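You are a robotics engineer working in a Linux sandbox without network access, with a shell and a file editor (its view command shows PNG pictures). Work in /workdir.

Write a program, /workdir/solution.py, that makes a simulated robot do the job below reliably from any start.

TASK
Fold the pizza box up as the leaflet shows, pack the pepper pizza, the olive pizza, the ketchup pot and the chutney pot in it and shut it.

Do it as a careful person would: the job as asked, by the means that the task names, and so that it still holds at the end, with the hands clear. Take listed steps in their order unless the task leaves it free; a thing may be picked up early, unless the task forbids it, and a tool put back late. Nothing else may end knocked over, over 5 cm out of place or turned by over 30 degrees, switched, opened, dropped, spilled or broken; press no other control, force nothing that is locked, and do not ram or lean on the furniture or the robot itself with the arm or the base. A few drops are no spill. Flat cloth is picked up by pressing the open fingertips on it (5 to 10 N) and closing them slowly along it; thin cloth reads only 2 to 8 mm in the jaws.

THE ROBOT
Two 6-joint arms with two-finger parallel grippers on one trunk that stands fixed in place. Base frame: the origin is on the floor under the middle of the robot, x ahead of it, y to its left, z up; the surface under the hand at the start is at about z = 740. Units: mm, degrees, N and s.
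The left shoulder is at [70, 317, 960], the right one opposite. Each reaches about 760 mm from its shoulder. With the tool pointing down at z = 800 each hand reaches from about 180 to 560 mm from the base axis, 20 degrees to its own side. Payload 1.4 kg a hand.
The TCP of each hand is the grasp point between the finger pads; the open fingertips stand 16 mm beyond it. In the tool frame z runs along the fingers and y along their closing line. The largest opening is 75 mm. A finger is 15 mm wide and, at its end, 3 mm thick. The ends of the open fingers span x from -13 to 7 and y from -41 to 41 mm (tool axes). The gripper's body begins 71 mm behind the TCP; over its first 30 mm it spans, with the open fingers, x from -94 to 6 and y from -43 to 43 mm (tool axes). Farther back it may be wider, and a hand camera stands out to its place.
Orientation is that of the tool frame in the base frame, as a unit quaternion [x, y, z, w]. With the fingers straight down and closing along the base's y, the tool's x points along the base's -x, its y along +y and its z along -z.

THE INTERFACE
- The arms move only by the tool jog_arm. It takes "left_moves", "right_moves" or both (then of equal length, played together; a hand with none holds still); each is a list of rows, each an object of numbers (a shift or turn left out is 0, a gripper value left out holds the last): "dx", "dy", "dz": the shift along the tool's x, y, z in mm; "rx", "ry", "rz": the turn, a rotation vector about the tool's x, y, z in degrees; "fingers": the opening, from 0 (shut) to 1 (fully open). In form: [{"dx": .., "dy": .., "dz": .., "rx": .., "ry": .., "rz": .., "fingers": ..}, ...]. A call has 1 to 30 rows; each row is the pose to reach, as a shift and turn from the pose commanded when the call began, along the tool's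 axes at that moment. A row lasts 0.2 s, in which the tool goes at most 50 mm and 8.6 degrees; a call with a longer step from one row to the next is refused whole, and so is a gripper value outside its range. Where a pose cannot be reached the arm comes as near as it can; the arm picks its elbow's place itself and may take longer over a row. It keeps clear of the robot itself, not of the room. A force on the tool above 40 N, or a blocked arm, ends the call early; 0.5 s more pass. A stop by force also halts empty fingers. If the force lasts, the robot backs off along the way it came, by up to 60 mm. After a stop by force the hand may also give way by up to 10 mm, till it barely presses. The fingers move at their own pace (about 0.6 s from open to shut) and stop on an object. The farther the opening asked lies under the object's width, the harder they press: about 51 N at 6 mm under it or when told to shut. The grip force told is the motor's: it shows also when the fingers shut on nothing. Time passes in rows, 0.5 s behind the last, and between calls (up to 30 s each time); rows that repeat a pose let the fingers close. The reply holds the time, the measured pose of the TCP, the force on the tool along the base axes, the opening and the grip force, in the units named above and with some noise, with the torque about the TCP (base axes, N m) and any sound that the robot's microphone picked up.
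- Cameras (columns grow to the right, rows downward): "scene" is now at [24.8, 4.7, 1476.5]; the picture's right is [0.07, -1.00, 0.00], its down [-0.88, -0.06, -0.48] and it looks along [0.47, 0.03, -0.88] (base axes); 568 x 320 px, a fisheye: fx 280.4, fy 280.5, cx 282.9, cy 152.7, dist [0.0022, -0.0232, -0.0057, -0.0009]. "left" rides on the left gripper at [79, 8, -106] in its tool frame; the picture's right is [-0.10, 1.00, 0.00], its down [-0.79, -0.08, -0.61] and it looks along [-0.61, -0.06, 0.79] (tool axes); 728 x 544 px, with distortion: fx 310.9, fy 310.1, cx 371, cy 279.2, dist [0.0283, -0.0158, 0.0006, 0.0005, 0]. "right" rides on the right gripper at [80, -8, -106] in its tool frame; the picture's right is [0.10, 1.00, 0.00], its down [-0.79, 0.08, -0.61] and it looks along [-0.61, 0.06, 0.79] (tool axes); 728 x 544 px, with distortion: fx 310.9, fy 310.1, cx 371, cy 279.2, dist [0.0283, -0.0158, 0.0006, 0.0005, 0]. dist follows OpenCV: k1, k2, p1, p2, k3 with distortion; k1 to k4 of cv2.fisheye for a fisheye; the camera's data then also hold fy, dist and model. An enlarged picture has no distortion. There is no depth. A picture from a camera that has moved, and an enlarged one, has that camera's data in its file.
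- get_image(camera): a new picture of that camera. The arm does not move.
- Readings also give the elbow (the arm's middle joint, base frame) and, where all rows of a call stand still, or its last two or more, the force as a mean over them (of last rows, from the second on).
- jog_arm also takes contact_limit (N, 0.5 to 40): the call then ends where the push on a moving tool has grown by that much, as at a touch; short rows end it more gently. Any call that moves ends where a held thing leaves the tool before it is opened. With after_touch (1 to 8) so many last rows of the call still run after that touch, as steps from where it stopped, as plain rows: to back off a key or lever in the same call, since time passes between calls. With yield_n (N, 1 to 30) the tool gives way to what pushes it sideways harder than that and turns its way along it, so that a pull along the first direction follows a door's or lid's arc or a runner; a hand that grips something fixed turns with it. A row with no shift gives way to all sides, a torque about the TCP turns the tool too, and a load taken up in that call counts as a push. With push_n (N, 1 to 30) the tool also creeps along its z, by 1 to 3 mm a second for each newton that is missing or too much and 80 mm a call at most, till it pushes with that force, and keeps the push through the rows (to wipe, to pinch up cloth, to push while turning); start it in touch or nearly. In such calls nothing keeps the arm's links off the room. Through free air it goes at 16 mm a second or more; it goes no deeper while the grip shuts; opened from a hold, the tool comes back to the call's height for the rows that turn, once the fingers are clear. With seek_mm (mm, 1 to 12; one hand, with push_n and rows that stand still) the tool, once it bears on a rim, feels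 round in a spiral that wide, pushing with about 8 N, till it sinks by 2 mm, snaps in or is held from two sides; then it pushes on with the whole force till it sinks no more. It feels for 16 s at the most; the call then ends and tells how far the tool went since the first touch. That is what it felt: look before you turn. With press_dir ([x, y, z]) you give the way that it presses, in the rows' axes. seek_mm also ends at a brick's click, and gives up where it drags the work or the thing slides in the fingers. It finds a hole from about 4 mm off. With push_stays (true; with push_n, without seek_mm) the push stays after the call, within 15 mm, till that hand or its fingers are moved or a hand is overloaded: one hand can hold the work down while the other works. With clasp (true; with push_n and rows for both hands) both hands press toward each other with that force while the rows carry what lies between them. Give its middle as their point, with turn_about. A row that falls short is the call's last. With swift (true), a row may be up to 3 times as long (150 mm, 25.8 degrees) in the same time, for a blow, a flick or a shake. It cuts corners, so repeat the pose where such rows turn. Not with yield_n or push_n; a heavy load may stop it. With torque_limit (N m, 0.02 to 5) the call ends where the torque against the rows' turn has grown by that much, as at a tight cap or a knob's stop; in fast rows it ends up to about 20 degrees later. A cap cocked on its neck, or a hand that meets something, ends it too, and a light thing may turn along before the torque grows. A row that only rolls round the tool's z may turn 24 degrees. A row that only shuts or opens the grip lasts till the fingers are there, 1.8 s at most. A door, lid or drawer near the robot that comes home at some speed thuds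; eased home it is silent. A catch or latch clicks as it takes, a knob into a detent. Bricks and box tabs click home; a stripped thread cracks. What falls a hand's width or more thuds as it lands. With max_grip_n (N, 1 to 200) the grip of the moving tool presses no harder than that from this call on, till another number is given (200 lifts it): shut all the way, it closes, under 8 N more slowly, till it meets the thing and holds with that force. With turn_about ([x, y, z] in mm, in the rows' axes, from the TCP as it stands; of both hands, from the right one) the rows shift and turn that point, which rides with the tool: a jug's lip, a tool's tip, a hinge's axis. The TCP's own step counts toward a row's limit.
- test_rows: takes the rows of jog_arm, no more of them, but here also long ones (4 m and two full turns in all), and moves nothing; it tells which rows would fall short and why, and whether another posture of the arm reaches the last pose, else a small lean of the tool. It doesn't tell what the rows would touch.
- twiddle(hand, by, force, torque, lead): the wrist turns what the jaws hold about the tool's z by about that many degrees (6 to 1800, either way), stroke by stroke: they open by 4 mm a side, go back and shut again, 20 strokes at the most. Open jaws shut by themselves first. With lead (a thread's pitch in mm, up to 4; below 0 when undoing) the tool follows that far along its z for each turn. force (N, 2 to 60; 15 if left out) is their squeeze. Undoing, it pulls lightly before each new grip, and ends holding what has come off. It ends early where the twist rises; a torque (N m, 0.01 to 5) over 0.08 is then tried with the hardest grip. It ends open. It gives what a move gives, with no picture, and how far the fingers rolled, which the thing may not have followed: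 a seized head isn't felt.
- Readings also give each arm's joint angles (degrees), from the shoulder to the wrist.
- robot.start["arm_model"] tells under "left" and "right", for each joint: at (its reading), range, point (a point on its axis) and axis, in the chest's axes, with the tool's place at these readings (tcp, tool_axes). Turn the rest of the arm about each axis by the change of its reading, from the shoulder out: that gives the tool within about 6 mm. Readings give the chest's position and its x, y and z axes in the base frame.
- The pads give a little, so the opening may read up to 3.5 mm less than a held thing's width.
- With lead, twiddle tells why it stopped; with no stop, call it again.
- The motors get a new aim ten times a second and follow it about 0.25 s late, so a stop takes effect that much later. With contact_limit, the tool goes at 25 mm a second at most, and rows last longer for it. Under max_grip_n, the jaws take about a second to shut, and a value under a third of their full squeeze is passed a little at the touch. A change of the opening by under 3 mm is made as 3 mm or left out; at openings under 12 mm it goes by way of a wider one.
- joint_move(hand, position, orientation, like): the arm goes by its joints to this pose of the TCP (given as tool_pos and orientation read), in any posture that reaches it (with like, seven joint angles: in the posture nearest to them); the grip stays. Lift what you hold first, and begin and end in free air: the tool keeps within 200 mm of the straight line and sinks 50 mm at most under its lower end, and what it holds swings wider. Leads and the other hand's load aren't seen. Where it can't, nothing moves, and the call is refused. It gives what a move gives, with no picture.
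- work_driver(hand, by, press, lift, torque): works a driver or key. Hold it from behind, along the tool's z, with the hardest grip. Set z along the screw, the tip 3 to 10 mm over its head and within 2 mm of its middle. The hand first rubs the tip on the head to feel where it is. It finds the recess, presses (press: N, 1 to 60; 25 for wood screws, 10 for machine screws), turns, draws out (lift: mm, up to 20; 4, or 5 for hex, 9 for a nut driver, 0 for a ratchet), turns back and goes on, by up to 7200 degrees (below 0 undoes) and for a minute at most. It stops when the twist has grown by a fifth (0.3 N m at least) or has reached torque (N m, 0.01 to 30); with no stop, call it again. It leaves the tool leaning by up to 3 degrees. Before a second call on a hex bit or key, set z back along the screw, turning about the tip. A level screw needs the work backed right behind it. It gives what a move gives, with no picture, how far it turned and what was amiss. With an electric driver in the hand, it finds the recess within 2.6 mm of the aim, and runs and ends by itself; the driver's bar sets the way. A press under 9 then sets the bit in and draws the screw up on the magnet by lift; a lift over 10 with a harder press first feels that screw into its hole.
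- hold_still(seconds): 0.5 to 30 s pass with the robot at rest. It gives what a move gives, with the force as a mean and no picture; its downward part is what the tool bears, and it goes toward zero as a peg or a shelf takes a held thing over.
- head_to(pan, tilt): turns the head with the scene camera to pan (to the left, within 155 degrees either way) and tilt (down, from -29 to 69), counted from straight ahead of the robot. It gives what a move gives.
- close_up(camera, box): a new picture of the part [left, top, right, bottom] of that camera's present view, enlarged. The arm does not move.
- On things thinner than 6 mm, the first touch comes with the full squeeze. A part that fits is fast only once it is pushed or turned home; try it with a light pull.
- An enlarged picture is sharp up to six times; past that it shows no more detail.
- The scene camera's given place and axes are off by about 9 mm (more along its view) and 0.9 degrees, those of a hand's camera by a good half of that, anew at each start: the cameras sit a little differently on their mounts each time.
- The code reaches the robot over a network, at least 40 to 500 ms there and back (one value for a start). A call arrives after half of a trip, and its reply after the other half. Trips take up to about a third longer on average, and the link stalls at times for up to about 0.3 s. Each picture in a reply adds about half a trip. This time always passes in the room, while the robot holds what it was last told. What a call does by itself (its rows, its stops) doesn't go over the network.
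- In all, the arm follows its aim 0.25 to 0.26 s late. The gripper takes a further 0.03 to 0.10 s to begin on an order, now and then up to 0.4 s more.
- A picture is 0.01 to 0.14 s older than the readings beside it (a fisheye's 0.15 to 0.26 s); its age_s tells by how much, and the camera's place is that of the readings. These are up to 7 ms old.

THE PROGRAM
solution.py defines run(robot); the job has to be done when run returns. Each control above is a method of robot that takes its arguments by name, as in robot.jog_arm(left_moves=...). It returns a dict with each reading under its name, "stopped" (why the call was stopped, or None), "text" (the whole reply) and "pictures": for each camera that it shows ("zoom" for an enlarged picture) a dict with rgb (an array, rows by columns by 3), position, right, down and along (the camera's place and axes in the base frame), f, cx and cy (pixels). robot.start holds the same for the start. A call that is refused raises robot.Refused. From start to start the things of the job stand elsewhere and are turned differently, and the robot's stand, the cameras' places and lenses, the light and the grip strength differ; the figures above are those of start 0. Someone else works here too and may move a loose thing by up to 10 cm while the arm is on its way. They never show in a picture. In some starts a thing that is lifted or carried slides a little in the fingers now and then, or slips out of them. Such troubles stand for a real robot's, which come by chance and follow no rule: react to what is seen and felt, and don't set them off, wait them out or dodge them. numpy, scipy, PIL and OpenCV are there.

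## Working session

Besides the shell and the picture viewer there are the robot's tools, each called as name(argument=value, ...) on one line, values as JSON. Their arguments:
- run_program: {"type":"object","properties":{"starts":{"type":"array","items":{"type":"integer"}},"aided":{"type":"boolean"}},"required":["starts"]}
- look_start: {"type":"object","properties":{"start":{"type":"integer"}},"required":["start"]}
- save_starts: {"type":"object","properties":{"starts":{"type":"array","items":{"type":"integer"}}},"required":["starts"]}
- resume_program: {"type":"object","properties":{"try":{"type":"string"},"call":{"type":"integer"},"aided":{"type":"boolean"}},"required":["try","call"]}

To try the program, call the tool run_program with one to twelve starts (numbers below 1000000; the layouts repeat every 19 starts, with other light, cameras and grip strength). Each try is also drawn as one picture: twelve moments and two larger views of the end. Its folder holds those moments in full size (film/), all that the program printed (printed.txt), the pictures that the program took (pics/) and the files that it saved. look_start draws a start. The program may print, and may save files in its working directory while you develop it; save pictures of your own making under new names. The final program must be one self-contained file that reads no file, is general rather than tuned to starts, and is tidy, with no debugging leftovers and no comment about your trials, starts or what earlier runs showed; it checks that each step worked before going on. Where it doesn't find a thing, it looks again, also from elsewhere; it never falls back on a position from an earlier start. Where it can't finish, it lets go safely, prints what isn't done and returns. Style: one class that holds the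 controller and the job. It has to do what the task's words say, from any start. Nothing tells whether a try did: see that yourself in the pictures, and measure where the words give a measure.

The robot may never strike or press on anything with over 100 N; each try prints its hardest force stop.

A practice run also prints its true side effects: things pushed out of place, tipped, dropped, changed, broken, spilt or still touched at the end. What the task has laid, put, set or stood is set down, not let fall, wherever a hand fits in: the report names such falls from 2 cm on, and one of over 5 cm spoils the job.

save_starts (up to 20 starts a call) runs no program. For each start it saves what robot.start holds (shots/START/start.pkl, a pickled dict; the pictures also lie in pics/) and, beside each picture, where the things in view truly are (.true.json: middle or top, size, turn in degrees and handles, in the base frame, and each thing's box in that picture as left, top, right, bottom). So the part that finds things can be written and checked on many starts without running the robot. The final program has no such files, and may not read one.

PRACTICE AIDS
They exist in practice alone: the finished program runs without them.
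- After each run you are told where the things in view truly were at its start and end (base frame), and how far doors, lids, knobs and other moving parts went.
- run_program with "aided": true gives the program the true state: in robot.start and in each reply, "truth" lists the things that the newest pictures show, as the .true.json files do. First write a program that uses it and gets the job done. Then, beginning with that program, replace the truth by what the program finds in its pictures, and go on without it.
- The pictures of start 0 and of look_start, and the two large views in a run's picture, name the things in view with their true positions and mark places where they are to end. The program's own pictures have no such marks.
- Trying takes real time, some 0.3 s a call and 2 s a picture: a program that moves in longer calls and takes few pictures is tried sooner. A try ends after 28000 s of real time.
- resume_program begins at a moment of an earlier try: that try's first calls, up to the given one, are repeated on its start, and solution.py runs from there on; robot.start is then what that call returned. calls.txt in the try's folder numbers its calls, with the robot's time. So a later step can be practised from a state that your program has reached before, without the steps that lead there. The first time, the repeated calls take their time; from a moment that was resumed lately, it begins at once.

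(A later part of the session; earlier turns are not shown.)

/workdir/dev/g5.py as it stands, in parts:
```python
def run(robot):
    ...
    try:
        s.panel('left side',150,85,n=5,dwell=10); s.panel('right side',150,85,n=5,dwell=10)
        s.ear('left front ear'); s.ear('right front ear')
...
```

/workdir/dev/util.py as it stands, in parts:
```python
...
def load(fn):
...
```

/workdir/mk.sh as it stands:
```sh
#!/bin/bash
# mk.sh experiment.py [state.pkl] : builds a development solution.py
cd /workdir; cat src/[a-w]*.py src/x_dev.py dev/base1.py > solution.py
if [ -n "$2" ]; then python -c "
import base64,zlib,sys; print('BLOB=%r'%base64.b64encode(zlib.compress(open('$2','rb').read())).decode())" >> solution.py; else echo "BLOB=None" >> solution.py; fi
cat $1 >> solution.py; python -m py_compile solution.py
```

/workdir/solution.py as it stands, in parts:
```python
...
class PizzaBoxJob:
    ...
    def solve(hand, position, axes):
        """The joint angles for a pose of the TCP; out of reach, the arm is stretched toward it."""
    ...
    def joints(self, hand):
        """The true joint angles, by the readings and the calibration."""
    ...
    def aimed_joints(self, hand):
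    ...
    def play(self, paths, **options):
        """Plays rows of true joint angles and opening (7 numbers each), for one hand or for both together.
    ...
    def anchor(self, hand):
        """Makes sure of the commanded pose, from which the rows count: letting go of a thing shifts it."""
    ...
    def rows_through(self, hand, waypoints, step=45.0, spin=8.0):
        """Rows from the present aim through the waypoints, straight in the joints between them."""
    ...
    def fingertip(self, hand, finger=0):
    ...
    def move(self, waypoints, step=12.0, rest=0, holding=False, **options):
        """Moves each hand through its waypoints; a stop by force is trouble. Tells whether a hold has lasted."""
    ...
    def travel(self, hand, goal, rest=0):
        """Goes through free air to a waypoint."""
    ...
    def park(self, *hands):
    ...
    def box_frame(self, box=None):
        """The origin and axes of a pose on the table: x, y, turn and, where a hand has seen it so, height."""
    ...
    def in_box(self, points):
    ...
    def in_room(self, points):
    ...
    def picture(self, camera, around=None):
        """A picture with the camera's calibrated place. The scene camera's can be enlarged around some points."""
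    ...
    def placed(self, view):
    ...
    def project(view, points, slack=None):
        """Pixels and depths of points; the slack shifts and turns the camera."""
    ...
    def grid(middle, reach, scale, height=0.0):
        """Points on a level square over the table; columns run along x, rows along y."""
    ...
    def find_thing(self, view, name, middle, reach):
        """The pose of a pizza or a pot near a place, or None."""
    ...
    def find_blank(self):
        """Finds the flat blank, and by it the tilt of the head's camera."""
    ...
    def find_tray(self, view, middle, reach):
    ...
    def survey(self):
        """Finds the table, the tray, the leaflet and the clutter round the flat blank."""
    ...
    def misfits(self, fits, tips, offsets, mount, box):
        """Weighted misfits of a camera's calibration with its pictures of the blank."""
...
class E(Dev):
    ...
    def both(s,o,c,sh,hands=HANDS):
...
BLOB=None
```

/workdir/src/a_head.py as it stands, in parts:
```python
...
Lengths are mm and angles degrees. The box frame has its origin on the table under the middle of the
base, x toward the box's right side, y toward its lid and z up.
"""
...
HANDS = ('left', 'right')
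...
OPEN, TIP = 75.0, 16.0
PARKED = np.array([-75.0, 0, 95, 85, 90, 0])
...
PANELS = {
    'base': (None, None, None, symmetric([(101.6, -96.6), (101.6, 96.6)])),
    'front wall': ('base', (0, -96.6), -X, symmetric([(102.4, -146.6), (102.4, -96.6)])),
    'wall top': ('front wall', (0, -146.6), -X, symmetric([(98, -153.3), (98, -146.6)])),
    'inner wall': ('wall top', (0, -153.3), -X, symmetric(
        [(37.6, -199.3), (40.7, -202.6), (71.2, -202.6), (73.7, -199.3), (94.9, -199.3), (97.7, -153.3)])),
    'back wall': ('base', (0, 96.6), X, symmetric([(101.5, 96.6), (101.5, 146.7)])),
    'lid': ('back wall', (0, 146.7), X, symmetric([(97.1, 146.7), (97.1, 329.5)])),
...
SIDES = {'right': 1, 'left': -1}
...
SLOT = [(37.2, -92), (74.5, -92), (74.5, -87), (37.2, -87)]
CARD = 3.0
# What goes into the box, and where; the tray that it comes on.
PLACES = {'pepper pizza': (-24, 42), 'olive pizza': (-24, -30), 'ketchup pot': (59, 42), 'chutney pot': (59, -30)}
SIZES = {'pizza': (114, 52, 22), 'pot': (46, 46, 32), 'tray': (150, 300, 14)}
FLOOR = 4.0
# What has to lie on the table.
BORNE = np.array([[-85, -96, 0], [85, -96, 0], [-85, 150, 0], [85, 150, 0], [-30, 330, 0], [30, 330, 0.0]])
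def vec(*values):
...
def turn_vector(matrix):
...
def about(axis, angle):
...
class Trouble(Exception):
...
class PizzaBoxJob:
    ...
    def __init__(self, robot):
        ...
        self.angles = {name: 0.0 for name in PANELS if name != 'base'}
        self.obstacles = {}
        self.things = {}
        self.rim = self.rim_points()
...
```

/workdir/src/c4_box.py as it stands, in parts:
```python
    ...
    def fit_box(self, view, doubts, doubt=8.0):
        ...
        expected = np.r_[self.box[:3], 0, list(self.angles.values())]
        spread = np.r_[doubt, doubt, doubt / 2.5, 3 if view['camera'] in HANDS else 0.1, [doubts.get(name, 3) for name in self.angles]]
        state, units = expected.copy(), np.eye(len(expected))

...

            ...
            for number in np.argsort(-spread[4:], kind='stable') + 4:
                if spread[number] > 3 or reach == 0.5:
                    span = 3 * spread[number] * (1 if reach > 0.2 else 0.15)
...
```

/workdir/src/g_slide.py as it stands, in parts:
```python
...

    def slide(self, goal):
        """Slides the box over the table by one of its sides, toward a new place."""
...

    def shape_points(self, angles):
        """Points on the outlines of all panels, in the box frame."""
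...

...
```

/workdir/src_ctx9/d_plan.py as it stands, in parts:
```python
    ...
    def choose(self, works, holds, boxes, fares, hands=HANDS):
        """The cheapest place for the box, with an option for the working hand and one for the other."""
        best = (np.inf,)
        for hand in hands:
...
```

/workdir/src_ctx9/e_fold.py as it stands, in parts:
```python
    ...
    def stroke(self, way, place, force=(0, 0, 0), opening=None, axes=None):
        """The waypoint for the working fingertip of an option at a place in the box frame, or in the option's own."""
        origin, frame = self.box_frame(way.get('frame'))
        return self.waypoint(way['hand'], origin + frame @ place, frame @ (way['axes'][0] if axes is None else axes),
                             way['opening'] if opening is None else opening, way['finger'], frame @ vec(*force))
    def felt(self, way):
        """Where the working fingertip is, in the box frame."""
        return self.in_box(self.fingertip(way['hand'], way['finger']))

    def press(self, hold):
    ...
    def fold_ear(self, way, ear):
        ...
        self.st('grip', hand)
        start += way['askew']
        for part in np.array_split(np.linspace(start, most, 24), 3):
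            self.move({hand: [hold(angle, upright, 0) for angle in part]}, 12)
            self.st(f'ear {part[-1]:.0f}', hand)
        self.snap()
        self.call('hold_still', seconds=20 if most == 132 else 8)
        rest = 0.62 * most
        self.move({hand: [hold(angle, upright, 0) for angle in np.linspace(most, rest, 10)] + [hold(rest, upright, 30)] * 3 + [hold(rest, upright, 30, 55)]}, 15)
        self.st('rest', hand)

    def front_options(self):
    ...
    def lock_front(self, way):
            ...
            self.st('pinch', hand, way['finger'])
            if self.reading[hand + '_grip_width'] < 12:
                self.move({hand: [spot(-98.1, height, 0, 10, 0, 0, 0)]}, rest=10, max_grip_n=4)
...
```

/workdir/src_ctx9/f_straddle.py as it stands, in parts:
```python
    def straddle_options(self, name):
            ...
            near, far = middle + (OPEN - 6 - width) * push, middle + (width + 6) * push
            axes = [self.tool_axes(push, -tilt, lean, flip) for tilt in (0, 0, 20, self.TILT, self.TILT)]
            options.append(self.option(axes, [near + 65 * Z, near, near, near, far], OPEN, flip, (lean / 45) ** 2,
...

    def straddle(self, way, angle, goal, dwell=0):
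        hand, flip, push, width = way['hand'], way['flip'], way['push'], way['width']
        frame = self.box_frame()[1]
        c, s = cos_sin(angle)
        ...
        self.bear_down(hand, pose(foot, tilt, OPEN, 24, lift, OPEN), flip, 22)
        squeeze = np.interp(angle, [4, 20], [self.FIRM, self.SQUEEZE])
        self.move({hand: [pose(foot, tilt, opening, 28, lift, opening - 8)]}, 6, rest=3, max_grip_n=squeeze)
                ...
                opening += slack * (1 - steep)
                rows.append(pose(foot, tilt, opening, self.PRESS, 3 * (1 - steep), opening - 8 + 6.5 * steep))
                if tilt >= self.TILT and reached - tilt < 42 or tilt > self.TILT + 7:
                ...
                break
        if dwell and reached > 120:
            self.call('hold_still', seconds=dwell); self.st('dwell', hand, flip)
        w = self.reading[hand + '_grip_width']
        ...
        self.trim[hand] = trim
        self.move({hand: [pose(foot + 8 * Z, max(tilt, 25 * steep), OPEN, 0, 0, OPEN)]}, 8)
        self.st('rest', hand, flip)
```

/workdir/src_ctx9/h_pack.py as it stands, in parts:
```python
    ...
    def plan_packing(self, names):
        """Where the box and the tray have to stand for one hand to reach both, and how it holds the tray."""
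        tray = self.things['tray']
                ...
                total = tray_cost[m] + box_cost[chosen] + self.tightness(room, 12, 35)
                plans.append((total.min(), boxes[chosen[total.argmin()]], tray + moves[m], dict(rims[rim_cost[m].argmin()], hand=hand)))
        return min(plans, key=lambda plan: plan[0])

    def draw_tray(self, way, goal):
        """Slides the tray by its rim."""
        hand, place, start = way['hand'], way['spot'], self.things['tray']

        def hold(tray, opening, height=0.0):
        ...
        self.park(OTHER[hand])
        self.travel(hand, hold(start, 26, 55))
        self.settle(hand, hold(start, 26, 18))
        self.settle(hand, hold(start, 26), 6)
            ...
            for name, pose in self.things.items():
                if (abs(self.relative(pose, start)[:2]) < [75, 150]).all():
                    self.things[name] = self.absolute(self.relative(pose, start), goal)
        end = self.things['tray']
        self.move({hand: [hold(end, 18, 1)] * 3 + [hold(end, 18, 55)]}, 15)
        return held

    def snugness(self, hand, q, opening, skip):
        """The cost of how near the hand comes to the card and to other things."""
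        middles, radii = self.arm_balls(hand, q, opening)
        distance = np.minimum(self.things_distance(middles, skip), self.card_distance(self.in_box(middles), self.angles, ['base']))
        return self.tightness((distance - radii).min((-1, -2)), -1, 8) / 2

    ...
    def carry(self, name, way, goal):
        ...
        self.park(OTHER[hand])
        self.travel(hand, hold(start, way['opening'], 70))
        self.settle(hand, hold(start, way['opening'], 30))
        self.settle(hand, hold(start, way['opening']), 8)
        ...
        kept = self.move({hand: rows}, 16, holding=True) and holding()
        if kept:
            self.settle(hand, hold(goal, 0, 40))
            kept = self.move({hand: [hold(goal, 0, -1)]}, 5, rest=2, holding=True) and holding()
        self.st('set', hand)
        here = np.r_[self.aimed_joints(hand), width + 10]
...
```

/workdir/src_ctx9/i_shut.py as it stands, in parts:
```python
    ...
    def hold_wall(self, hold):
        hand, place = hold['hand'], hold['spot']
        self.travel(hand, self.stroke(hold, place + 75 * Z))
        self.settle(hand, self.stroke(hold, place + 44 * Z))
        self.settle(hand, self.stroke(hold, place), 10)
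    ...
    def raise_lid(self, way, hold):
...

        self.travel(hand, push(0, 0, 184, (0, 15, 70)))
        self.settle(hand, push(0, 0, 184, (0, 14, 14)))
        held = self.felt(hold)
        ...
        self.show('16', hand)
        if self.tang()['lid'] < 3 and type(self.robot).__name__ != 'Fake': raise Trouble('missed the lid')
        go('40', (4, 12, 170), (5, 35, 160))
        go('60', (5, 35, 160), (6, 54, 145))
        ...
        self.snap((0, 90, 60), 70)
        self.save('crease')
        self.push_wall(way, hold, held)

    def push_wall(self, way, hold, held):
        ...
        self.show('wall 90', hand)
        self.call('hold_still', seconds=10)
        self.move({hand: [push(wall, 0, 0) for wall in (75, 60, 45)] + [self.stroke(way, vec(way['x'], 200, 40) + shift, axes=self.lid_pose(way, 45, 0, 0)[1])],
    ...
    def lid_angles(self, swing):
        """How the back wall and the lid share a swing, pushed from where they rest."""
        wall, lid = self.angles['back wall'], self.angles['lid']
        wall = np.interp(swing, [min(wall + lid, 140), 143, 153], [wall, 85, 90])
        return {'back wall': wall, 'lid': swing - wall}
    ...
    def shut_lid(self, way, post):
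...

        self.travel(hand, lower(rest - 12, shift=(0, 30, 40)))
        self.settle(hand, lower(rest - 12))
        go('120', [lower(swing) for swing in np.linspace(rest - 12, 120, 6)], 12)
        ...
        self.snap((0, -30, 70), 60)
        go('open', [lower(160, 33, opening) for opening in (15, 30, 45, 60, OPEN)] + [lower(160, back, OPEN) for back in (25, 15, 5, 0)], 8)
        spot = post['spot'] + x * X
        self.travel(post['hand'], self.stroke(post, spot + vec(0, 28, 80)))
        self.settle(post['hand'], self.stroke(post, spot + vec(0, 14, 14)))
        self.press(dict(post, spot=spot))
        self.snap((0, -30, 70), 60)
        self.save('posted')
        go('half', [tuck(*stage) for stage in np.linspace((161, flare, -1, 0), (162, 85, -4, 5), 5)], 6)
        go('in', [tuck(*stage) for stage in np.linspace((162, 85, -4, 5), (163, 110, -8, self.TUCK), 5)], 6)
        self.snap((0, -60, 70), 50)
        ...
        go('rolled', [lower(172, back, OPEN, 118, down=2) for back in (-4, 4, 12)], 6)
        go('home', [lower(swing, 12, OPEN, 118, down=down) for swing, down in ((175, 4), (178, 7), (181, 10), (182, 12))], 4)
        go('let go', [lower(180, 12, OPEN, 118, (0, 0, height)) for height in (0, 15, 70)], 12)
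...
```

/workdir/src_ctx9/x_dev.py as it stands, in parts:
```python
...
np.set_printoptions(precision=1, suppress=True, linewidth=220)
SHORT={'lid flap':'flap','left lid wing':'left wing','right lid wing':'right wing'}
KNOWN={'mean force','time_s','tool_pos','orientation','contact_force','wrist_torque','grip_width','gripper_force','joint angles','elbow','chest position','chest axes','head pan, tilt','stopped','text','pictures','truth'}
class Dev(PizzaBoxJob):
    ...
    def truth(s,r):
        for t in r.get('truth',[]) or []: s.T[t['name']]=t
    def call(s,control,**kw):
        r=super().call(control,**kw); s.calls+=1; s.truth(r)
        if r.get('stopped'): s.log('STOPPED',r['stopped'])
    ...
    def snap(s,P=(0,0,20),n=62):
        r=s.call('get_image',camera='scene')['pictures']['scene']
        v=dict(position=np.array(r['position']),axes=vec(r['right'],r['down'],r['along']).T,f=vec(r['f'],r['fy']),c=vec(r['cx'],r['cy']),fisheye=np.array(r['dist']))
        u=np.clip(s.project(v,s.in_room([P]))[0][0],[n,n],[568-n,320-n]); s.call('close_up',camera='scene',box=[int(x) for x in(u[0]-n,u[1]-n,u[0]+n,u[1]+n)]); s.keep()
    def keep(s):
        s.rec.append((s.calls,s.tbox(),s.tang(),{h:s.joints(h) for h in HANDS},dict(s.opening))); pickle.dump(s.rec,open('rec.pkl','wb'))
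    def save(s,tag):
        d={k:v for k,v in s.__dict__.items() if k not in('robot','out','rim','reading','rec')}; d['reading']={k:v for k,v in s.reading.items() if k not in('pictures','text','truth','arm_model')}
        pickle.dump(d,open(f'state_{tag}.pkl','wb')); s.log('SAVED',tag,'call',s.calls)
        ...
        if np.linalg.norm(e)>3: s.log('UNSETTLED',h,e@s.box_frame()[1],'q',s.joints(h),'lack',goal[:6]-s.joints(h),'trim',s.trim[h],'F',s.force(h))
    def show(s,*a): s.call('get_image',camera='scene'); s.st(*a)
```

View /workdir/tmp/a.png

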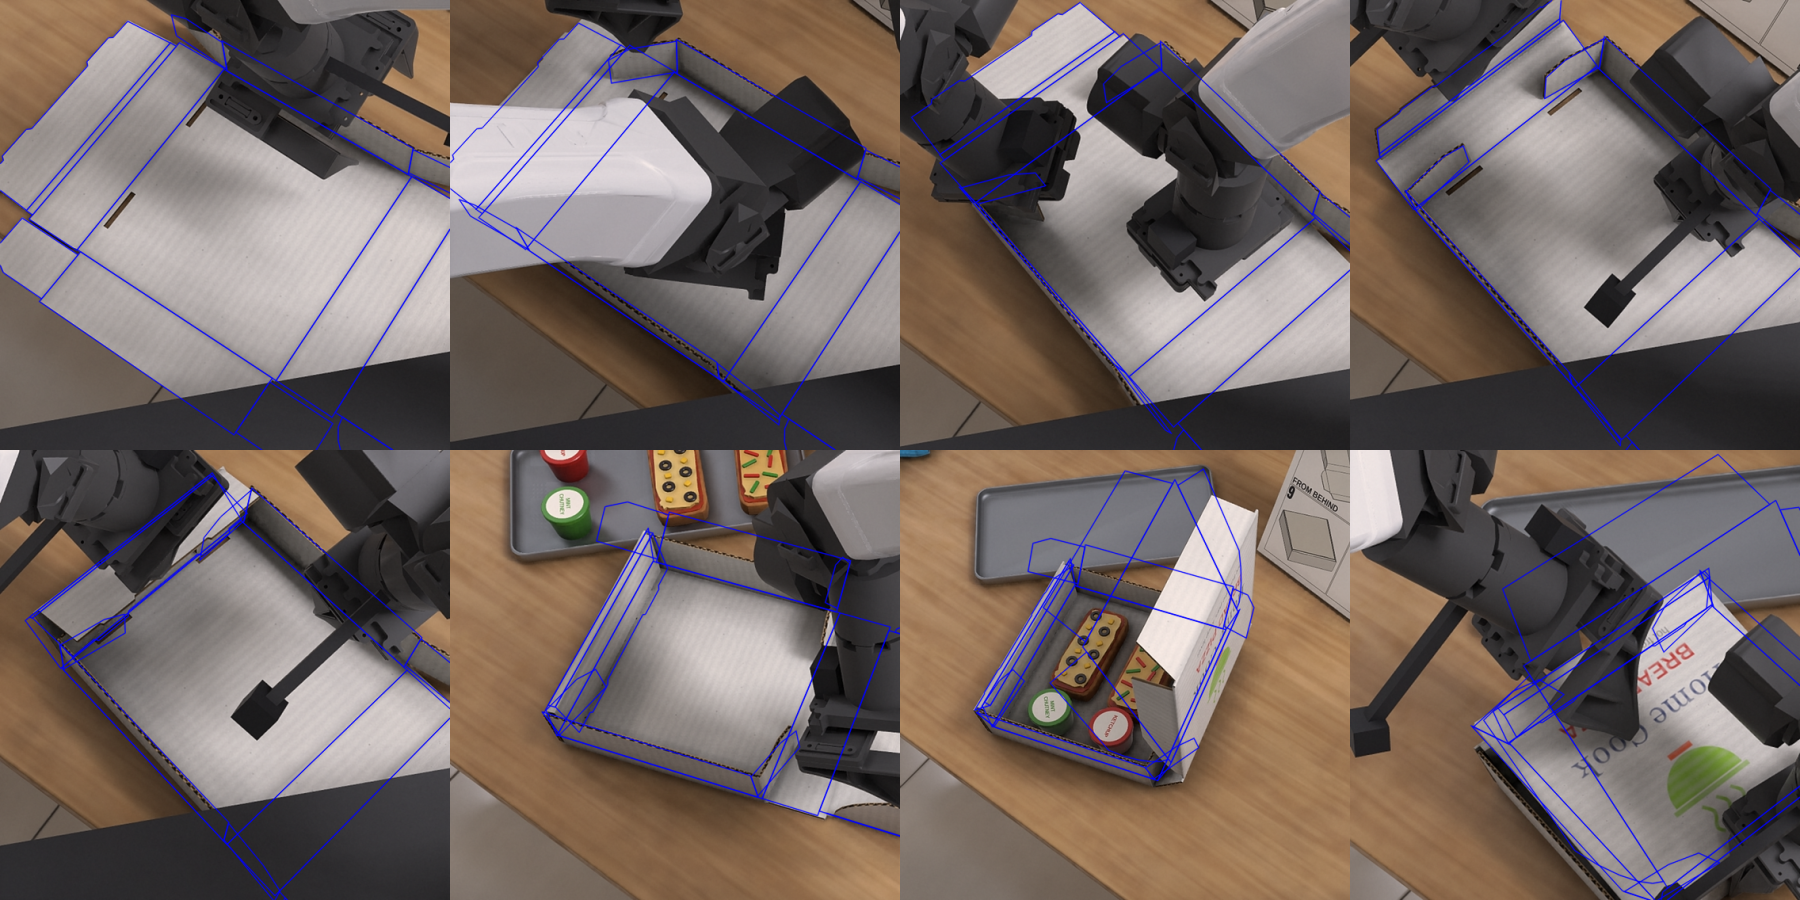

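```bash
cd /workdir; cat > src/j_job.py <<'E'

    # ---------------------------------------------------------------- keeping track

    def set_box(self, pose):
        """Notes a new place of the box, and of what is in it."""
        packed = {name: self.relative(place, self.box) for name, place in self.things.items() if name not in self.loose_things()}
        self.box = pose[:3]
        self.things.update({name: self.absolute(place, self.box) for name, place in packed.items()})

    def expect(self, doubt, **angles):
        """Notes at what angles a stroke should have left some creases, and how unsure that is."""
        for key, angle in angles.items():
            self.angles[key.replace('_', ' ')], self.doubts[key.replace('_', ' ')] = angle, doubt

    def look(self):
        """Parks the arms and sees where the box stands and how far it is folded."""
        self.park(*HANDS)
        points = self.in_room(self.shape_points(self.angles))
        view = self.picture('scene', np.vstack([points + shift for shift in (vec(45, 45, 0), vec(-45, -45, 0), vec(45, -45, 50))]))
        pose, self.angles, _ = self.fit_box(view, self.doubts)
        self.set_box(pose)
        self.doubts = {name: min(doubt, 3) for name, doubt in self.doubts.items()}

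    def glance(self, way):
        """Sees the box from the hand that is about to work on it."""
        pose, angles, _ = self.fit_box(self.picture(way['hand']), self.doubts)
        self.angles.update({name: angles[name] for name, doubt in self.doubts.items() if doubt > 3})
        self.set_box(pose)
        way['frame'] = pose

    def look_at_things(self):
        """Finds the tray, the pizzas and the pots."""
        def around(pose, reach):
            return self.picture('scene', self.grid(pose, reach, reach, 20).reshape(-1, 3))

        tray = self.things['tray']
        view = around(tray, 220)
        pose, _ = self.find_tray(view, tray, 120)
        self.things['tray'] = np.r_[pose[:2], tray[2] + (pose[2] - tray[2] + 90) % 180 - 90]
        views = [(view, pose, 190), (around(self.box, 150), self.box, 130)]
        for name in PLACES:
            found = [self.find_thing(view, name, middle, reach) for view, middle, reach in views]
            self.things[name] = max(found, key=lambda fit: fit[1])[0]

    # ---------------------------------------------------------------- the job

    def arrange(self, works, holds=None, shapes=()):
        """Chooses hands and postures for a step. Slides the box first where that makes the step easier."""
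        for attempt in range(4):
            cost, _, way, hold = self.choose(works, holds, self.box[None], np.zeros(1))
            if any(self.box_room(self.box, shape) < 4 for shape in shapes):
                cost = np.inf
            if cost < 1.5 + attempt or attempt == 3:
                break
            least, place, _, _ = self.choose(works, holds, *self.placements(*shapes))
            self.note('place', cost, least, place)
            if least >= cost - 0.2 or abs(place - self.box).max() < 1:
                break
            self.slide(place)
            self.look()
        if way is None:
            raise Trouble('no hand can get at it')
        self.note('plan', cost, way, hold)
        return way, hold

    def approach(self, way):
        """Brings a hand over its work and looks from there."""
        place = way['tcp'][0] + way['axes'][0] @ vec(0, way['finger'] * way['opening'] / 2, TIP)
        self.travel(way['hand'], self.stroke(way, place), rest=2)
        self.glance(way)

    def let_go(self):
        """Opens the hands a little and lifts them straight off their work."""
        for hand in HANDS:
            if abs(self.aimed_joints(hand) - PARKED).max() > 8:
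                self.trim[hand], (position, axes) = np.zeros(6), self.pose(hand)
                opening = min(self.reading[hand + '_grip_width'] + 14, OPEN)
                for heights in ((0,), (0, 0, 0), (15, 40, 70)):
                    points = [np.r_[self.solve(hand, position + height * Z, axes), opening] for height in heights]
                    self.play({hand: self.rows_through(hand, points, 20)}, max_grip_n=200)
                    self.anchor(hand)

    def persist(self, what, done, step, *arguments, tries=4):
        """Takes a step, looks, and takes it again till it has worked."""
        self.undone = what
        for _ in range(tries):
            if done():
                return
            try:
                step(*arguments)
            except Trouble as trouble:
                print(f'{what}: {trouble}')
                self.let_go()
            self.look()
            self.checkpoint(what)
        if not done():
            raise Trouble('it does not work out')

    def bent(self, name):
        return self.angles[name] + (self.angles['wall top'] if name == 'inner wall' else 0)

    def bend(self, name):
        """Overbends a panel, stroke by stroke, till it stays up."""
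        most, enough = BENDS[name.split()[-1]]
        way, _ = self.arrange(self.straddle_options(name))
        self.approach(way)
        for _ in range(6):
            if self.bent(name) >= enough:
                break
            rest = self.straddle(way, self.bent(name), most + 6 * (self.bent(name) > enough - 12))
            if name == 'inner wall':
                self.expect(25, wall_top=rest - self.angles[name])
            else:
                self.expect(25, **{name: rest})
            self.glance(way)
        self.move({way['hand']: [self.stroke(way, self.felt(way) + 45 * Z, axes=way['axes'][2])]}, 20)

    def turn_ear(self, ear):
        spots = [(x, y, 0) for x in (-55, 0, 55) for y in (-55, 0, 60)]
        way, hold = self.arrange(self.ear_options(ear), self.hold_options(spots, self.angles))
        self.approach(hold)
        self.press(hold)
        self.doubts[ear] = max(self.doubts[ear], 8)
        self.approach(way)
        self.fold_ear(way, ear)
        self.let_up(hold)

    def roll_front(self):
        spots = [(x, y, 0) for x in (-55, 0, 55) for y in (20, 45, 70)]
        way, hold = self.arrange(self.front_options(), self.hold_options(spots, self.angles))
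        self.approach(hold)
        self.press(hold)
        self.approach(way)
        if self.angles['front wall'] < 15:
            self.lift_front(way)
            self.expect(12, front_wall=19, wall_top=self.angles['wall top'])
            self.glance(way)
        self.expect(25, front_wall=self.angles['front wall'], wall_top=self.angles['wall top'], inner_wall=self.angles['inner wall'])
        self.locked = self.lock_front(way)
        if self.locked:
            self.expect(0, front_wall=90, wall_top=84, inner_wall=96, left_front_ear=90, right_front_ear=90, left_side=90, right_side=90)
        else:
            self.expect(25, front_wall=50, wall_top=80, inner_wall=30)
        self.let_up(hold)

    def is_packed(self, name):
        x, y, angle = self.relative(self.things[name], self.box) - [*PLACES[name], 0]
        return abs(x) < 8 and abs(y) < 12 and (name.endswith('pot') or abs((angle + 90) % 180 - 90) < 12)

    def pack(self, name):
        """Puts a thing into the box, after bringing the box and the tray within one hand's reach."""
        for attempt in range(3):
            cost, way, goal = self.plan_carry(name)
            if cost < 1.5 + attempt or attempt == 2:
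                break
            least, box, tray = self.plan_packing([other for other in PLACES if not self.is_packed(other)])
            self.note('packing', cost, least, box, tray)
            if not np.isfinite(least) or abs(np.r_[box - self.box, tray - self.things['tray']]).max() < 1:
                break
            if abs(box - self.box).max() > 1:
                self.slide(box)
                self.look()
            if abs(tray - self.things['tray']).max() > 1:
                self.home = self.things['tray'] if self.home is None else self.home
                self.draw_tray(tray)
            self.look()
            self.look_at_things()
        if not np.isfinite(cost):
            raise Trouble('no hand can get at it')
        self.note('plan', cost, way)
        self.carry(name, way, goal)

    def tray_is_home(self):
        return self.home is None or (abs(self.things['tray'] - self.home) < [20, 20, 12]).all()

    def raise_back(self):
        shapes = [{**self.angles, 'lid': angle} for angle in (15, 30, 50, 75)]
        way, hold = self.arrange(self.shut_options(), self.wall_options(), shapes)
        self.approach(hold)
        self.hold_wall(hold)
        self.approach(way)
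        self.raise_lid(way, hold)
        self.expect(20, back_wall=47, lid=36)

    def shut(self):
        way, post = self.arrange(self.tuck_options(), self.post_options())
        self.shut_lid(way, post)
        self.expect(10, back_wall=88)
        self.expect(30, lid=90, flap=85)

    def get_ready(self):
        for hand in HANDS:
            q = self.aimed_joints(hand)
            self.move({hand: [np.r_[q[0], PARKED[1:5], q[5], OPEN], np.r_[PARKED, OPEN]]}, 45)
        self.call('head_to', pan=-8, tilt=62)
        self.call('hold_still', seconds=0.5)
        self.calibrate()
        self.look_at_things()

    def fold(self):
        def bend(name):
            self.persist(f'fold the {name}', lambda: self.bent(name) > BENDS[name.split()[-1]][1] - 6, self.bend, name)

        def ears(end):
            for ear in (f'left {end} ear', f'right {end} ear'):
                self.persist(f'turn in the {ear}', lambda: self.angles[ear] > 72, self.turn_ear, ear)

        def cost(name):
            return self.choose(self.straddle_options(name), None, self.box[None], np.zeros(1))[0]

        if not self.locked:
            for name in sorted(('left side', 'right side'), key=cost):
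                bend(name)
            ears('front')
            bend('inner wall')
            self.persist('lock the front wall', lambda: self.locked, self.roll_front)
        ears('back')
        for name in ('flap', 'left wing', 'right wing'):
            bend(name)

    def fill(self):
        def seen(test, *arguments):
            self.look_at_things()
            return test(*arguments)

        for name in PLACES:
            self.persist(f'pack the {name}', lambda: seen(self.is_packed, name), self.pack, name)
        self.persist('put the tray back', lambda: seen(self.tray_is_home), self.draw_tray, self.home)

    def close(self):
        self.persist('raise the back wall', lambda: self.angles['back wall'] > 30, self.raise_back)
        self.persist('shut the lid', lambda: self.angles['back wall'] + self.angles['lid'] > 172, self.shut)
E
python - <<'E'
import re
def sub(p,pairs):
    p='/workdir/src/'+p; s=open(p).read()
    for a,b in pairs:
        assert a in s,(p,a); s=s.replace(a,b)
    open(p,'w').write(s)
sub('a_head.py',[("        self.obstacles = {}\n","        self.doubts = {name: 0.0 for name in self.angles}\n        self.locked, self.home, self.undone = False, None, 'find the blank'\n        self.obstacles = {}\n"),
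("CARD = 3.0\n","CARD = 3.0\n# How far each kind of panel is overbent, and the angle at which it then has to rest.\nBENDS = {'side': (150, 85), 'wall': (172, 85), 'flap': (116, 56), 'wing': (166, 94)}\n# The steepest tilt of a hand that stands on the card.\nTILT = 38.0\n")])
sub('c4_box.py',[("[doubts.get(name, 3) for name in self.angles]]","[max(doubts[name], 0.1) for name in self.angles]]"),("if spread[number] > 3 or reach == 0.5:","if spread[number] > (1 if reach == 0.5 else 3):")])
sub('d_plan.py',[("best = (np.inf,)","best = (np.inf, self.box, None, None)")])
s=open('/workdir/src/f_straddle.py').read().replace('self.TILT','TILT').replace('[self.FIRM, self.SQUEEZE]','[19, 12]').replace('self.SQUEEZE','12').replace('self.PRESS','31')
s=s.replace("def straddle(self, way, angle, goal, dwell=0):\n",'def straddle(self, way, angle, goal):\n        """One stroke that bends a panel on from this angle. Gives the angle at which it should come to rest."""\n')
s=s.replace("frame = self.box_frame()[1]","frame = self.box_frame(way['frame'])[1]")
s=s.replace("if dwell and reached > 120:","if reached > 125:").replace("seconds=dwell","seconds=10")
s=s.replace("[pose(foot + 8 * Z, max(tilt, 25 * steep), OPEN, 0, 0, OPEN)]}, 8)","[pose(foot + height * Z, max(tilt, 25 * steep), OPEN, 0, 0, OPEN) for height in (8, 25)]}, 10, rest=2)")
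s+="        return max(0.58 * (reached - 13) + 0.075 * reached * (reached > 125), angle)\n"
s='\n    # ---------------------------------------------------------------- folding a panel with one hand\n'+s
open('/workdir/src/f_straddle.py','w').write(s)
sub('e_fold.py',[("        return self.in_box(self.fingertip(way['hand'], way['finger']))","        origin, frame = self.box_frame(way.get('frame'))\n        return (self.fingertip(way['hand'], way['finger']) - origin) @ frame"),
("        rest = 0.62 * most\n","        rest = 0.62 * most\n        self.expect(20, **{ear: 0.6 * most - 2})\n        self.doubts[PANELS[ear][0]] = 0 if self.locked else 6\n"),
("        start += way['askew']\n","        start += way['askew']\n        self.doubts[ear] = 30\n")])
s=open('/workdir/src/g_slide.py').read()
i=s.index('    def slide('); j=s.index('    def shape_points')
s='\n    # ---------------------------------------------------------------- sliding the box\n'+s[:i]+'''    def drag_options(self):
        """Ways to press both open fingertips on the base of the flat blank."""
        return [self.option(about(2, roll) @ self.tool_axes(Y, 0, lean), [(x, y, 60), (x, y, CARD)], OPEN, cost=1 + (lean / 30) ** 2,
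                            spot=vec(x, y, CARD), foot=vec(x, y, 0))
                for x, y, roll, lean in itertools.product((-40, 40), (-40, 50), range(0, 360, 45), (-20, 0, 20))]

    def slide(self, goal):
        """Slides the box over the table toward a new place: by one of its sides, or the flat blank under the fingertips."""
        boxes = np.linspace(self.box, goal, 9)
        options = self.grip_options(SIDES, (-55, 0, 55)) or self.drag_options()
        plans = []
        for hand in HANDS:
            cost, q = self.rate(hand, options, boxes)
            cost[1:][abs(np.diff(q[:, :, 1, 5], axis=0)) > 90] = np.inf
            total = np.maximum.accumulate(cost) + 2.0 * np.arange(9)[::-1, None]
            total[:2] = np.inf
            last, best = np.unravel_index(total.argmin(), total.shape)
            plans.append((total[last, best], last, dict(options[best], hand=hand)))
        cost, last, way = min(plans, key=lambda plan: plan[0])
        if not np.isfinite(cost):
            raise Trouble('no hand can move the box')
        self.note('slide', cost, last, way)
        hand, place, gripped = way['hand'], way['spot'], 'side' in way
        self.approach(way)
        frames = np.linspace(way['frame'], np.r_[boxes[last], way['frame'][3]], 16)
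        if gripped:
            self.settle(hand, self.stroke(way, place + 30 * Z))
            self.move({hand: [self.stroke(way, place), self.stroke(way, place, opening=0)]}, 12, rest=4, max_grip_n=25)
            self.move({hand: [self.stroke(dict(way, frame=frame), place + 3 * Z, opening=0) for frame in frames]}, 14)
        else:
            self.settle(hand, self.stroke(way, place + 10 * Z))
            self.move({hand: [self.stroke(way, place - 3 * Z)]}, 5)
            place = self.felt(way)
            self.move({hand: [self.stroke(dict(way, frame=frame), place, -10 * Z) for frame in frames]}, 10)
        way['frame'] = frames[-1]
        self.set_box(frames[-1])
        if gripped:
            self.settle(hand, self.stroke(way, place + Z, opening=0))
        self.st('slid', hand)
        self.move({hand: [self.stroke(way, place + Z)] * 3 + [self.stroke(way, place + 55 * Z)]}, 20)

'''+s[j:]
open('/workdir/src/g_slide.py','w').write(s)
sub('h_pack.py',[("one hand to reach both, and how it holds the tray.","one hand to reach both."),
(", tray + moves[m], dict(rims[rim_cost[m].argmin()], hand=hand)))",", tray + moves[m]))"),
('''    def draw_tray(self, way, goal):
        """Slides the tray by its rim."""
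        hand, place, start = way['hand'], way['spot'], self.things['tray']
''','''    def draw_tray(self, goal):
        """Slides the tray by its rim."""
        start, options, plans = self.things['tray'], self.rim_options(), []
        for hand in HANDS:
            cost, q = self.rate(hand, options, np.linspace(start, goal, 3), ())
            cost = cost + self.snugness(hand, q, 26, self.things)
            cost = np.where(np.ptp(q[:, :, 1, 5], axis=0) < 90, cost.max(0), np.inf)
            plans.append((cost.min(), dict(options[cost.argmin()], hand=hand)))
        cost, way = min(plans, key=lambda plan: plan[0])
        if not np.isfinite(cost):
            raise Trouble('no hand can move the tray')
        self.note('tray', cost, way)
        hand, place = way['hand'], way['spot']
'''),
("        self.travel(hand, hold(start, 26, 55))\n","        self.travel(hand, hold(start, 26, 55), rest=2)\n        start = self.sight(hand, 'tray')\n"),
("(abs(self.relative(pose, start)[:2]) < [75, 150]).all():\n                    self.things[name] = self.absolute(self.relative(pose, start), goal)\n        end = self.things['tray']\n","(abs(self.relative(pose, start)[:2]) < [75, 150]).all():\n                    self.things[name] = self.absolute(self.relative(pose, start), goal)\n            self.things['tray'] = goal\n        end = goal if held else start\n"),
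("        self.move({hand: [hold(end, 18, 1)] * 3 + [hold(end, 18, 55)]}, 15)\n        return held\n",'''        self.move({hand: [hold(end, 18, 1)] * 3 + [hold(end, 18, 55)]}, 15)

    def sight(self, hand, name):
        """The pose of the tray, a pizza or a pot as the hand over it sees it."""
        view, known = self.picture(hand), self.things[name]
        pose, _ = self.find_tray(view, known, 20) if name == 'tray' else self.find_thing(view, name, known, 25)
        return np.r_[pose[:2], known[2] + (not name.endswith('pot')) * ((pose[2] - known[2] + 90) % 180 - 90)]
'''),
("        self.travel(hand, hold(start, way['opening'], 70))\n","        self.travel(hand, hold(start, way['opening'], 70), rest=2)\n        start = self.sight(hand, name)\n"),
("        if kept:\n            self.settle(hand, hold(goal, 0, 40))\n","        if kept:\n            self.peek(hand)\n            self.settle(hand, hold(goal, 0, 40))\n"),
])
s=open('/workdir/src/i_shut.py').read().replace('self.TUCK','10')
s=s.replace("        self.travel(hand, self.stroke(hold, place + 75 * Z))\n","").replace("        self.travel(hand, push(0, 0, 184, (0, 15, 70)))\n","")
s=s.replace("        if self.tang()['lid'] < 3 and type(self.robot).__name__ != 'Fake': raise Trouble('missed the lid')\n","")
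s=s.replace("        self.save('crease')\n","").replace("        self.save('posted')\n","")
s=s.replace("        self.travel(hand, lower(rest - 12, shift=(0, 30, 40)))\n","        self.travel(hand, lower(rest - 12, shift=(0, 30, 40)), rest=2)\n        self.peek(hand)\n")
s=s.replace("(25, 15, 5, 0)], 8)\n","(25, 15, 5, 0)], 8)\n        self.angles.update(self.lid_angles(160))\n        self.peek(hand)\n").replace("        self.settle(post['hand'], self.stroke(post, spot + vec(0, 14, 14)))\n","        self.peek(post['hand'])\n        self.settle(post['hand'], self.stroke(post, spot + vec(0, 14, 14)))\n")
s=s.replace("((175, 4), (178, 7), (181, 10), (182, 12))","((175, 4), (178, 6), (180, 8))")
s=s.replace('''        wall, lid = self.angles['back wall'], self.angles['lid']
        wall = np.interp(swing, [min(wall + lid, 140), 143, 153], [wall, 85, 90])''','''        wall, lid = self.angles['back wall'], self.angles['lid']
        wall = np.interp(swing, [min(wall + lid, 140), 143, 153], [min(wall, 85), 85, 90])''')
open('/workdir/src/i_shut.py','w').write(s)
E
cat > dev/base1.py <<'E'
class E(Dev):
    """aided: truth stands in for the box fit; everything is recorded for offline tuning"""
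    USE=0; zero=None
    def fake(s): return type(s.robot).__name__=='Fake'
    def note(s,tag,*a):
        def f(x):
            if isinstance(x,dict): return x['hand'][0]+str({k:(np.round(v,1).tolist() if k=='spot' else v) for k,v in x.items() if k in('flip','lean','x','most','askew','back','spot','side')})
            return np.round(x,2) if x is not None else ''
        s.log(tag,s.undone,*map(f,a),'box',s.box,'cpu',round(time.process_time()))
    def checkpoint(s,what): s.log('LOOKED',what,s.final()); s.save(str(s.calls)+'_'+what.replace(' ','_'))
    def mapped(s,n):
        t=s.T[n]; p=s.absolute(s.relative(vec(*t['centre'][:2],t['yaw']),s.zero[0]),s.zero[1]); return p
    def calibrate(s):
        fits,tips=super().calibrate(); s.zero=(s.tbox(),s.box.copy())
        s.log('calibrated',s.box-s.tbox(),{c:(len(f),tips.get(c) is not None,round(abs(s.misfits(f,tips.get(c),s.offsets[c],s.mounts[c],s.box))[12:].max(),1)) for c,f in fits.items()})
    def view_of(s,camera,raw):
        v=super().view_of(camera,raw); v['call']=s.calls; return v
    def record(s,kind,view,**k):
        if s.fake(): return
        s.recs=getattr(s,'recs',0)+1
        st={a:getattr(s,a) for a in('box','angles','doubts','things','obstacles','table','palette','opening','offsets','mounts','locked')}
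        png=cv2.imencode('.png',view['rgb'])[1]
        pickle.dump(dict(kind=kind,undone=s.undone,view={a:b for a,b in view.items() if a!='rgb'},png=png,state=st,q={h:s.joints(h) for h in HANDS},fresh=s.fresh,
            tbox=s.mapped('pizza box'),tang=s.tang(),tthings={n:s.mapped(n) for n in list(PLACES)+['serving tray'] if n in s.T},**k),open(f'rec_{s.calls:04d}_{s.recs:03d}.pkl','wb'))
    def peek(s,h):
        if not s.fake(): s.record('peek',s.picture(h))
    def fit_box(s,view,doubts,doubt=8.):
        if s.fake(): return np.r_[s.box[:3],0],dict(s.angles),0
        s.record('box',view,doubt=doubt)
        p=s.mapped('pizza box'); p[2]=s.box[2]+(p[2]-s.box[2]+180)%360-180
        A={**s.angles,**{n:a for n,a in s.tang().items() if n in s.fresh}}
        if not s.USE: return np.r_[p,0],A,0
        q,B,sc=super().fit_box(view,doubts,doubt); bad={n:(round(A[n]),round(B[n])) for n in A if n in s.fresh and doubts[n]>3 and abs(A[n]-B[n])>9}
        miss=bad or (abs(q[:3]-p)>[10,10,4]).any(); s.log('MISS' if miss else 'fit',view['camera'],q-np.r_[p,0],{n:round(B[n]-A[n]) for n in A if doubts[n]>3},bad,round(sc))
        return (np.r_[p,0],A,sc) if miss and s.USE==1 else (q,B,sc)
    def sight(s,h,n):
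        if s.fake(): return s.things[n]
        pic=s.picture; got=[]
        s.picture=lambda *a:got.append(pic(*a)) or got[-1]
        try: p=super().sight(h,n)
        finally: del s.picture
        s.record('sight',got[0],name=n); k='serving tray' if n=='tray' else n
        e=p-s.things[n]; s.log('sight',n,e)
        return p if s.USE==2 or (abs(e)<[10,10,6]).all() else s.things[n]
    def look_at_things(s):
        if s.fake() and len(s.things)>1: return
        super().look_at_things()
        if s.fake(): return
        s.log('things',*[f"{n[:4]}{(p-s.mapped(k)+[0,0,90])%[1e9,1e9,180]-[0,0,90] if 0 else np.r_[(p-s.mapped(k))[:2],((p-s.mapped(k))[2]+90)%180-90]}" for n,p in s.things.items() for k in ['serving tray' if n=='tray' else n] if k in s.T and k in s.seen])
        if s.USE<2:
            for n in PLACES:
                if n in s.T and abs(s.mapped(n)-s.things[n])[:2].max()>12: s.log('MISS thing',n); s.things[n]=s.mapped(n)
E
python - <<'E'
p='/workdir/src/x_dev.py'; s=open(p).read()
s=s.replace("        for t in r.get('truth',[]) or []: s.T[t['name']]=t\n","        for t in r.get('truth',[]) or []: s.T[t['name']]=t\n        s.seen=[t['name'] for t in r.get('truth',[]) or []]; s.fresh=[SHORT.get(n[10:],n[10:]) for n in s.seen]\n")
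s=s.replace("'robot','out','rim','reading','rec')","'robot','out','rim','reading','rec','picture')").replace("; s.keep()","")
s=s.replace("def show(s,*a): s.call('get_image',camera='scene'); s.st(*a)","def show(s,*a): s.st(*a)")
i=s.index("        r=s.call('get_image',camera='scene')['pictures']['scene']"); j=s.index("    def keep")
s=s[:i]+"        u=np.clip(s.project(s.placed(s.overview),s.in_room([P]))[0][0],[n,n],[568-n,320-n]); s.call('close_up',camera='scene',box=[int(x) for x in(u[0]-n,u[1]-n,u[0]+n,u[1]+n)]); s.log('snap')\n"+s[j:]
s=s.replace("'pictures','truth'}","'pictures','truth','arm_model'}")
open(p,'w').write(s)
E
cat > dev/a1.py <<'E'
def run(robot):
    s=E(robot)
    try:
        if BLOB: s.restore(BLOB)
        else: s.get_ready(); s.save('ready')
        if s.angles['back wall']<30: s.fold(); s.fill()
        s.close(); s.undone=None
    except Trouble as e: print('NOT DONE',s.undone,e)
    s.log('END',s.undone,s.final())
E
cat > tmp/fake.py <<'E'
"""kinematic stand-in for the robot: catches code errors and planning failures. Layouts with survey pictures only."""
import sys,pickle,json,numpy as np,importlib.util,os,glob
from util import load
from scipy.spatial.transform import Rotation as Rot
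sp=importlib.util.spec_from_file_location('sol','/workdir/solution.py'); sol=importlib.util.module_from_spec(sp); sp.loader.exec_module(sol)
class Fake:
    Refused=Exception
    def __init__(s,st):
        s.d=[d for d in sorted(glob.glob('/workdir/runs/06[4-9]_start*')) if int(d.split('start')[1])%19==st][0]
        s.start=pickle.load(open(f'/workdir/shots/{st}/start.pkl','rb')); s.start['truth']=json.load(open(f'/workdir/shots/{st}/pics/000_scene.true.json'))['things']
        s.r={k:v for k,v in s.start.items() if k not in('pictures','truth')}; s.r['stopped']=None
        s.p={h:(np.array(s.r[h+'_tool_pos']),Rot.from_quat(s.r[h+'_orientation']).as_matrix()) for h in('left','right')}
    def jog_arm(s,left_moves=None,right_moves=None,**kw):
        s.g=kw.get('max_grip_n',getattr(s,'g',0)); s.r=dict(s.r); s.r['heard']='click' if kw.get('max_grip_n')==4 else ''
        for h,m in(('left',left_moves),('right',right_moves)):
            if not m: continue
            assert len(m)<=30; p0,R0=s.p[h]; lp,lR=p0,R0
            for r in m:
                p=p0+R0@[r['dx'],r['dy'],r['dz']]; R=R0@Rot.from_rotvec([r['rx'],r['ry'],r['rz']],degrees=True).as_matrix()
                assert np.linalg.norm(p-lp)<50 and np.degrees(Rot.from_matrix(lR.T@R).magnitude())<8.6; lp,lR=p,R
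            s.p[h]=p,R; s.r[h+'_tool_pos']=p.tolist(); s.r[h+'_orientation']=Rot.from_matrix(R).as_quat().tolist(); s.r[h+'_grip_width']=m[-1]['fingers']*75 or (48 if s.g in(3,6) else 2.5); n=len(m)
        s.r['time_s']+=.7+.2*n; return s.r
    def get_image(s,camera): return {'pictures':dict(s.start['pictures'],scene=load(sorted(glob.glob(s.d+'/pics/*_scene.png'))[1]))}
    def close_up(s,**k): return {'pictures':{'zoom':load(s.d+'/pics/014_zoom.png' if '064' in s.d else sorted(glob.glob(s.d+'/pics/*_zoom.png'))[0])}}
    def joint_move(s,hand,position,orientation,**k): s.p[hand]=np.array(position),Rot.from_quat(orientation).as_matrix(); return s.r
    def head_to(s,**k): return s.r
    def hold_still(s,**k): return s.r
def cal(s):
    f=s.find_blank(); s.box=s.tbox(); s.box[2]%=360; o,a=s.box_frame(); s.mounts['scene']=np.r_[o+a@f[1]-f[0]['given'][0],sol.turn_vector(a@f[2]@f[0]['given'][1].T)]; s.survey(); s.zero=(s.box,s.box)
    for n in sol.PLACES: s.things[n]=s.mapped(n)
if __name__=='__main__':
    sol.E.calibrate=cal; sol.E.save=lambda s,t:0; sol.E.st=lambda *a:0
    for st in sys.argv[1:]:
        os.makedirs(f'/workdir/tmp/fk/{st}',exist_ok=True); os.chdir(f'/workdir/tmp/fk/{st}')
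        f=Fake(int(st))
        if sol.BLOB:
            import zlib,base64; d=pickle.loads(zlib.decompress(base64.b64decode(sol.BLOB))); f.r=dict(d['reading']); f.p=dict(d['aim'])
        print('==',st,flush=True); sol.run(f); os.system("grep -c '] slide' log.txt | tr '\\n' ' '; grep '] plan' log.txt | sed -E 's/.*plan [a-z ]+ ([0-9.inf]+) ([lr]).*/\\1\\2/' | tr '\\n' ' '; grep -o 'cpu [0-9]*$' log.txt | tail -1; tail -1 log.txt | cut -c1-60")
E
./mk.sh dev/a1.py
cd tmp; time python fake.py 8 2>&1 | tail
```

```text
== 8
8 0.0r 1.12r 2.41r 0.68r 1.49l 0.11l 1.11l 1.4r 0.96r 0.62l 0.01r 0.0r 0.12r 0.69l 0.7l 0.68l 0.17l 0.14r 4.81l cpu 28
[674 1158s] END None  box[340.  -9. 137.]
real	0m28.905s
user	0m26.675s
sys	0m1.936s
```

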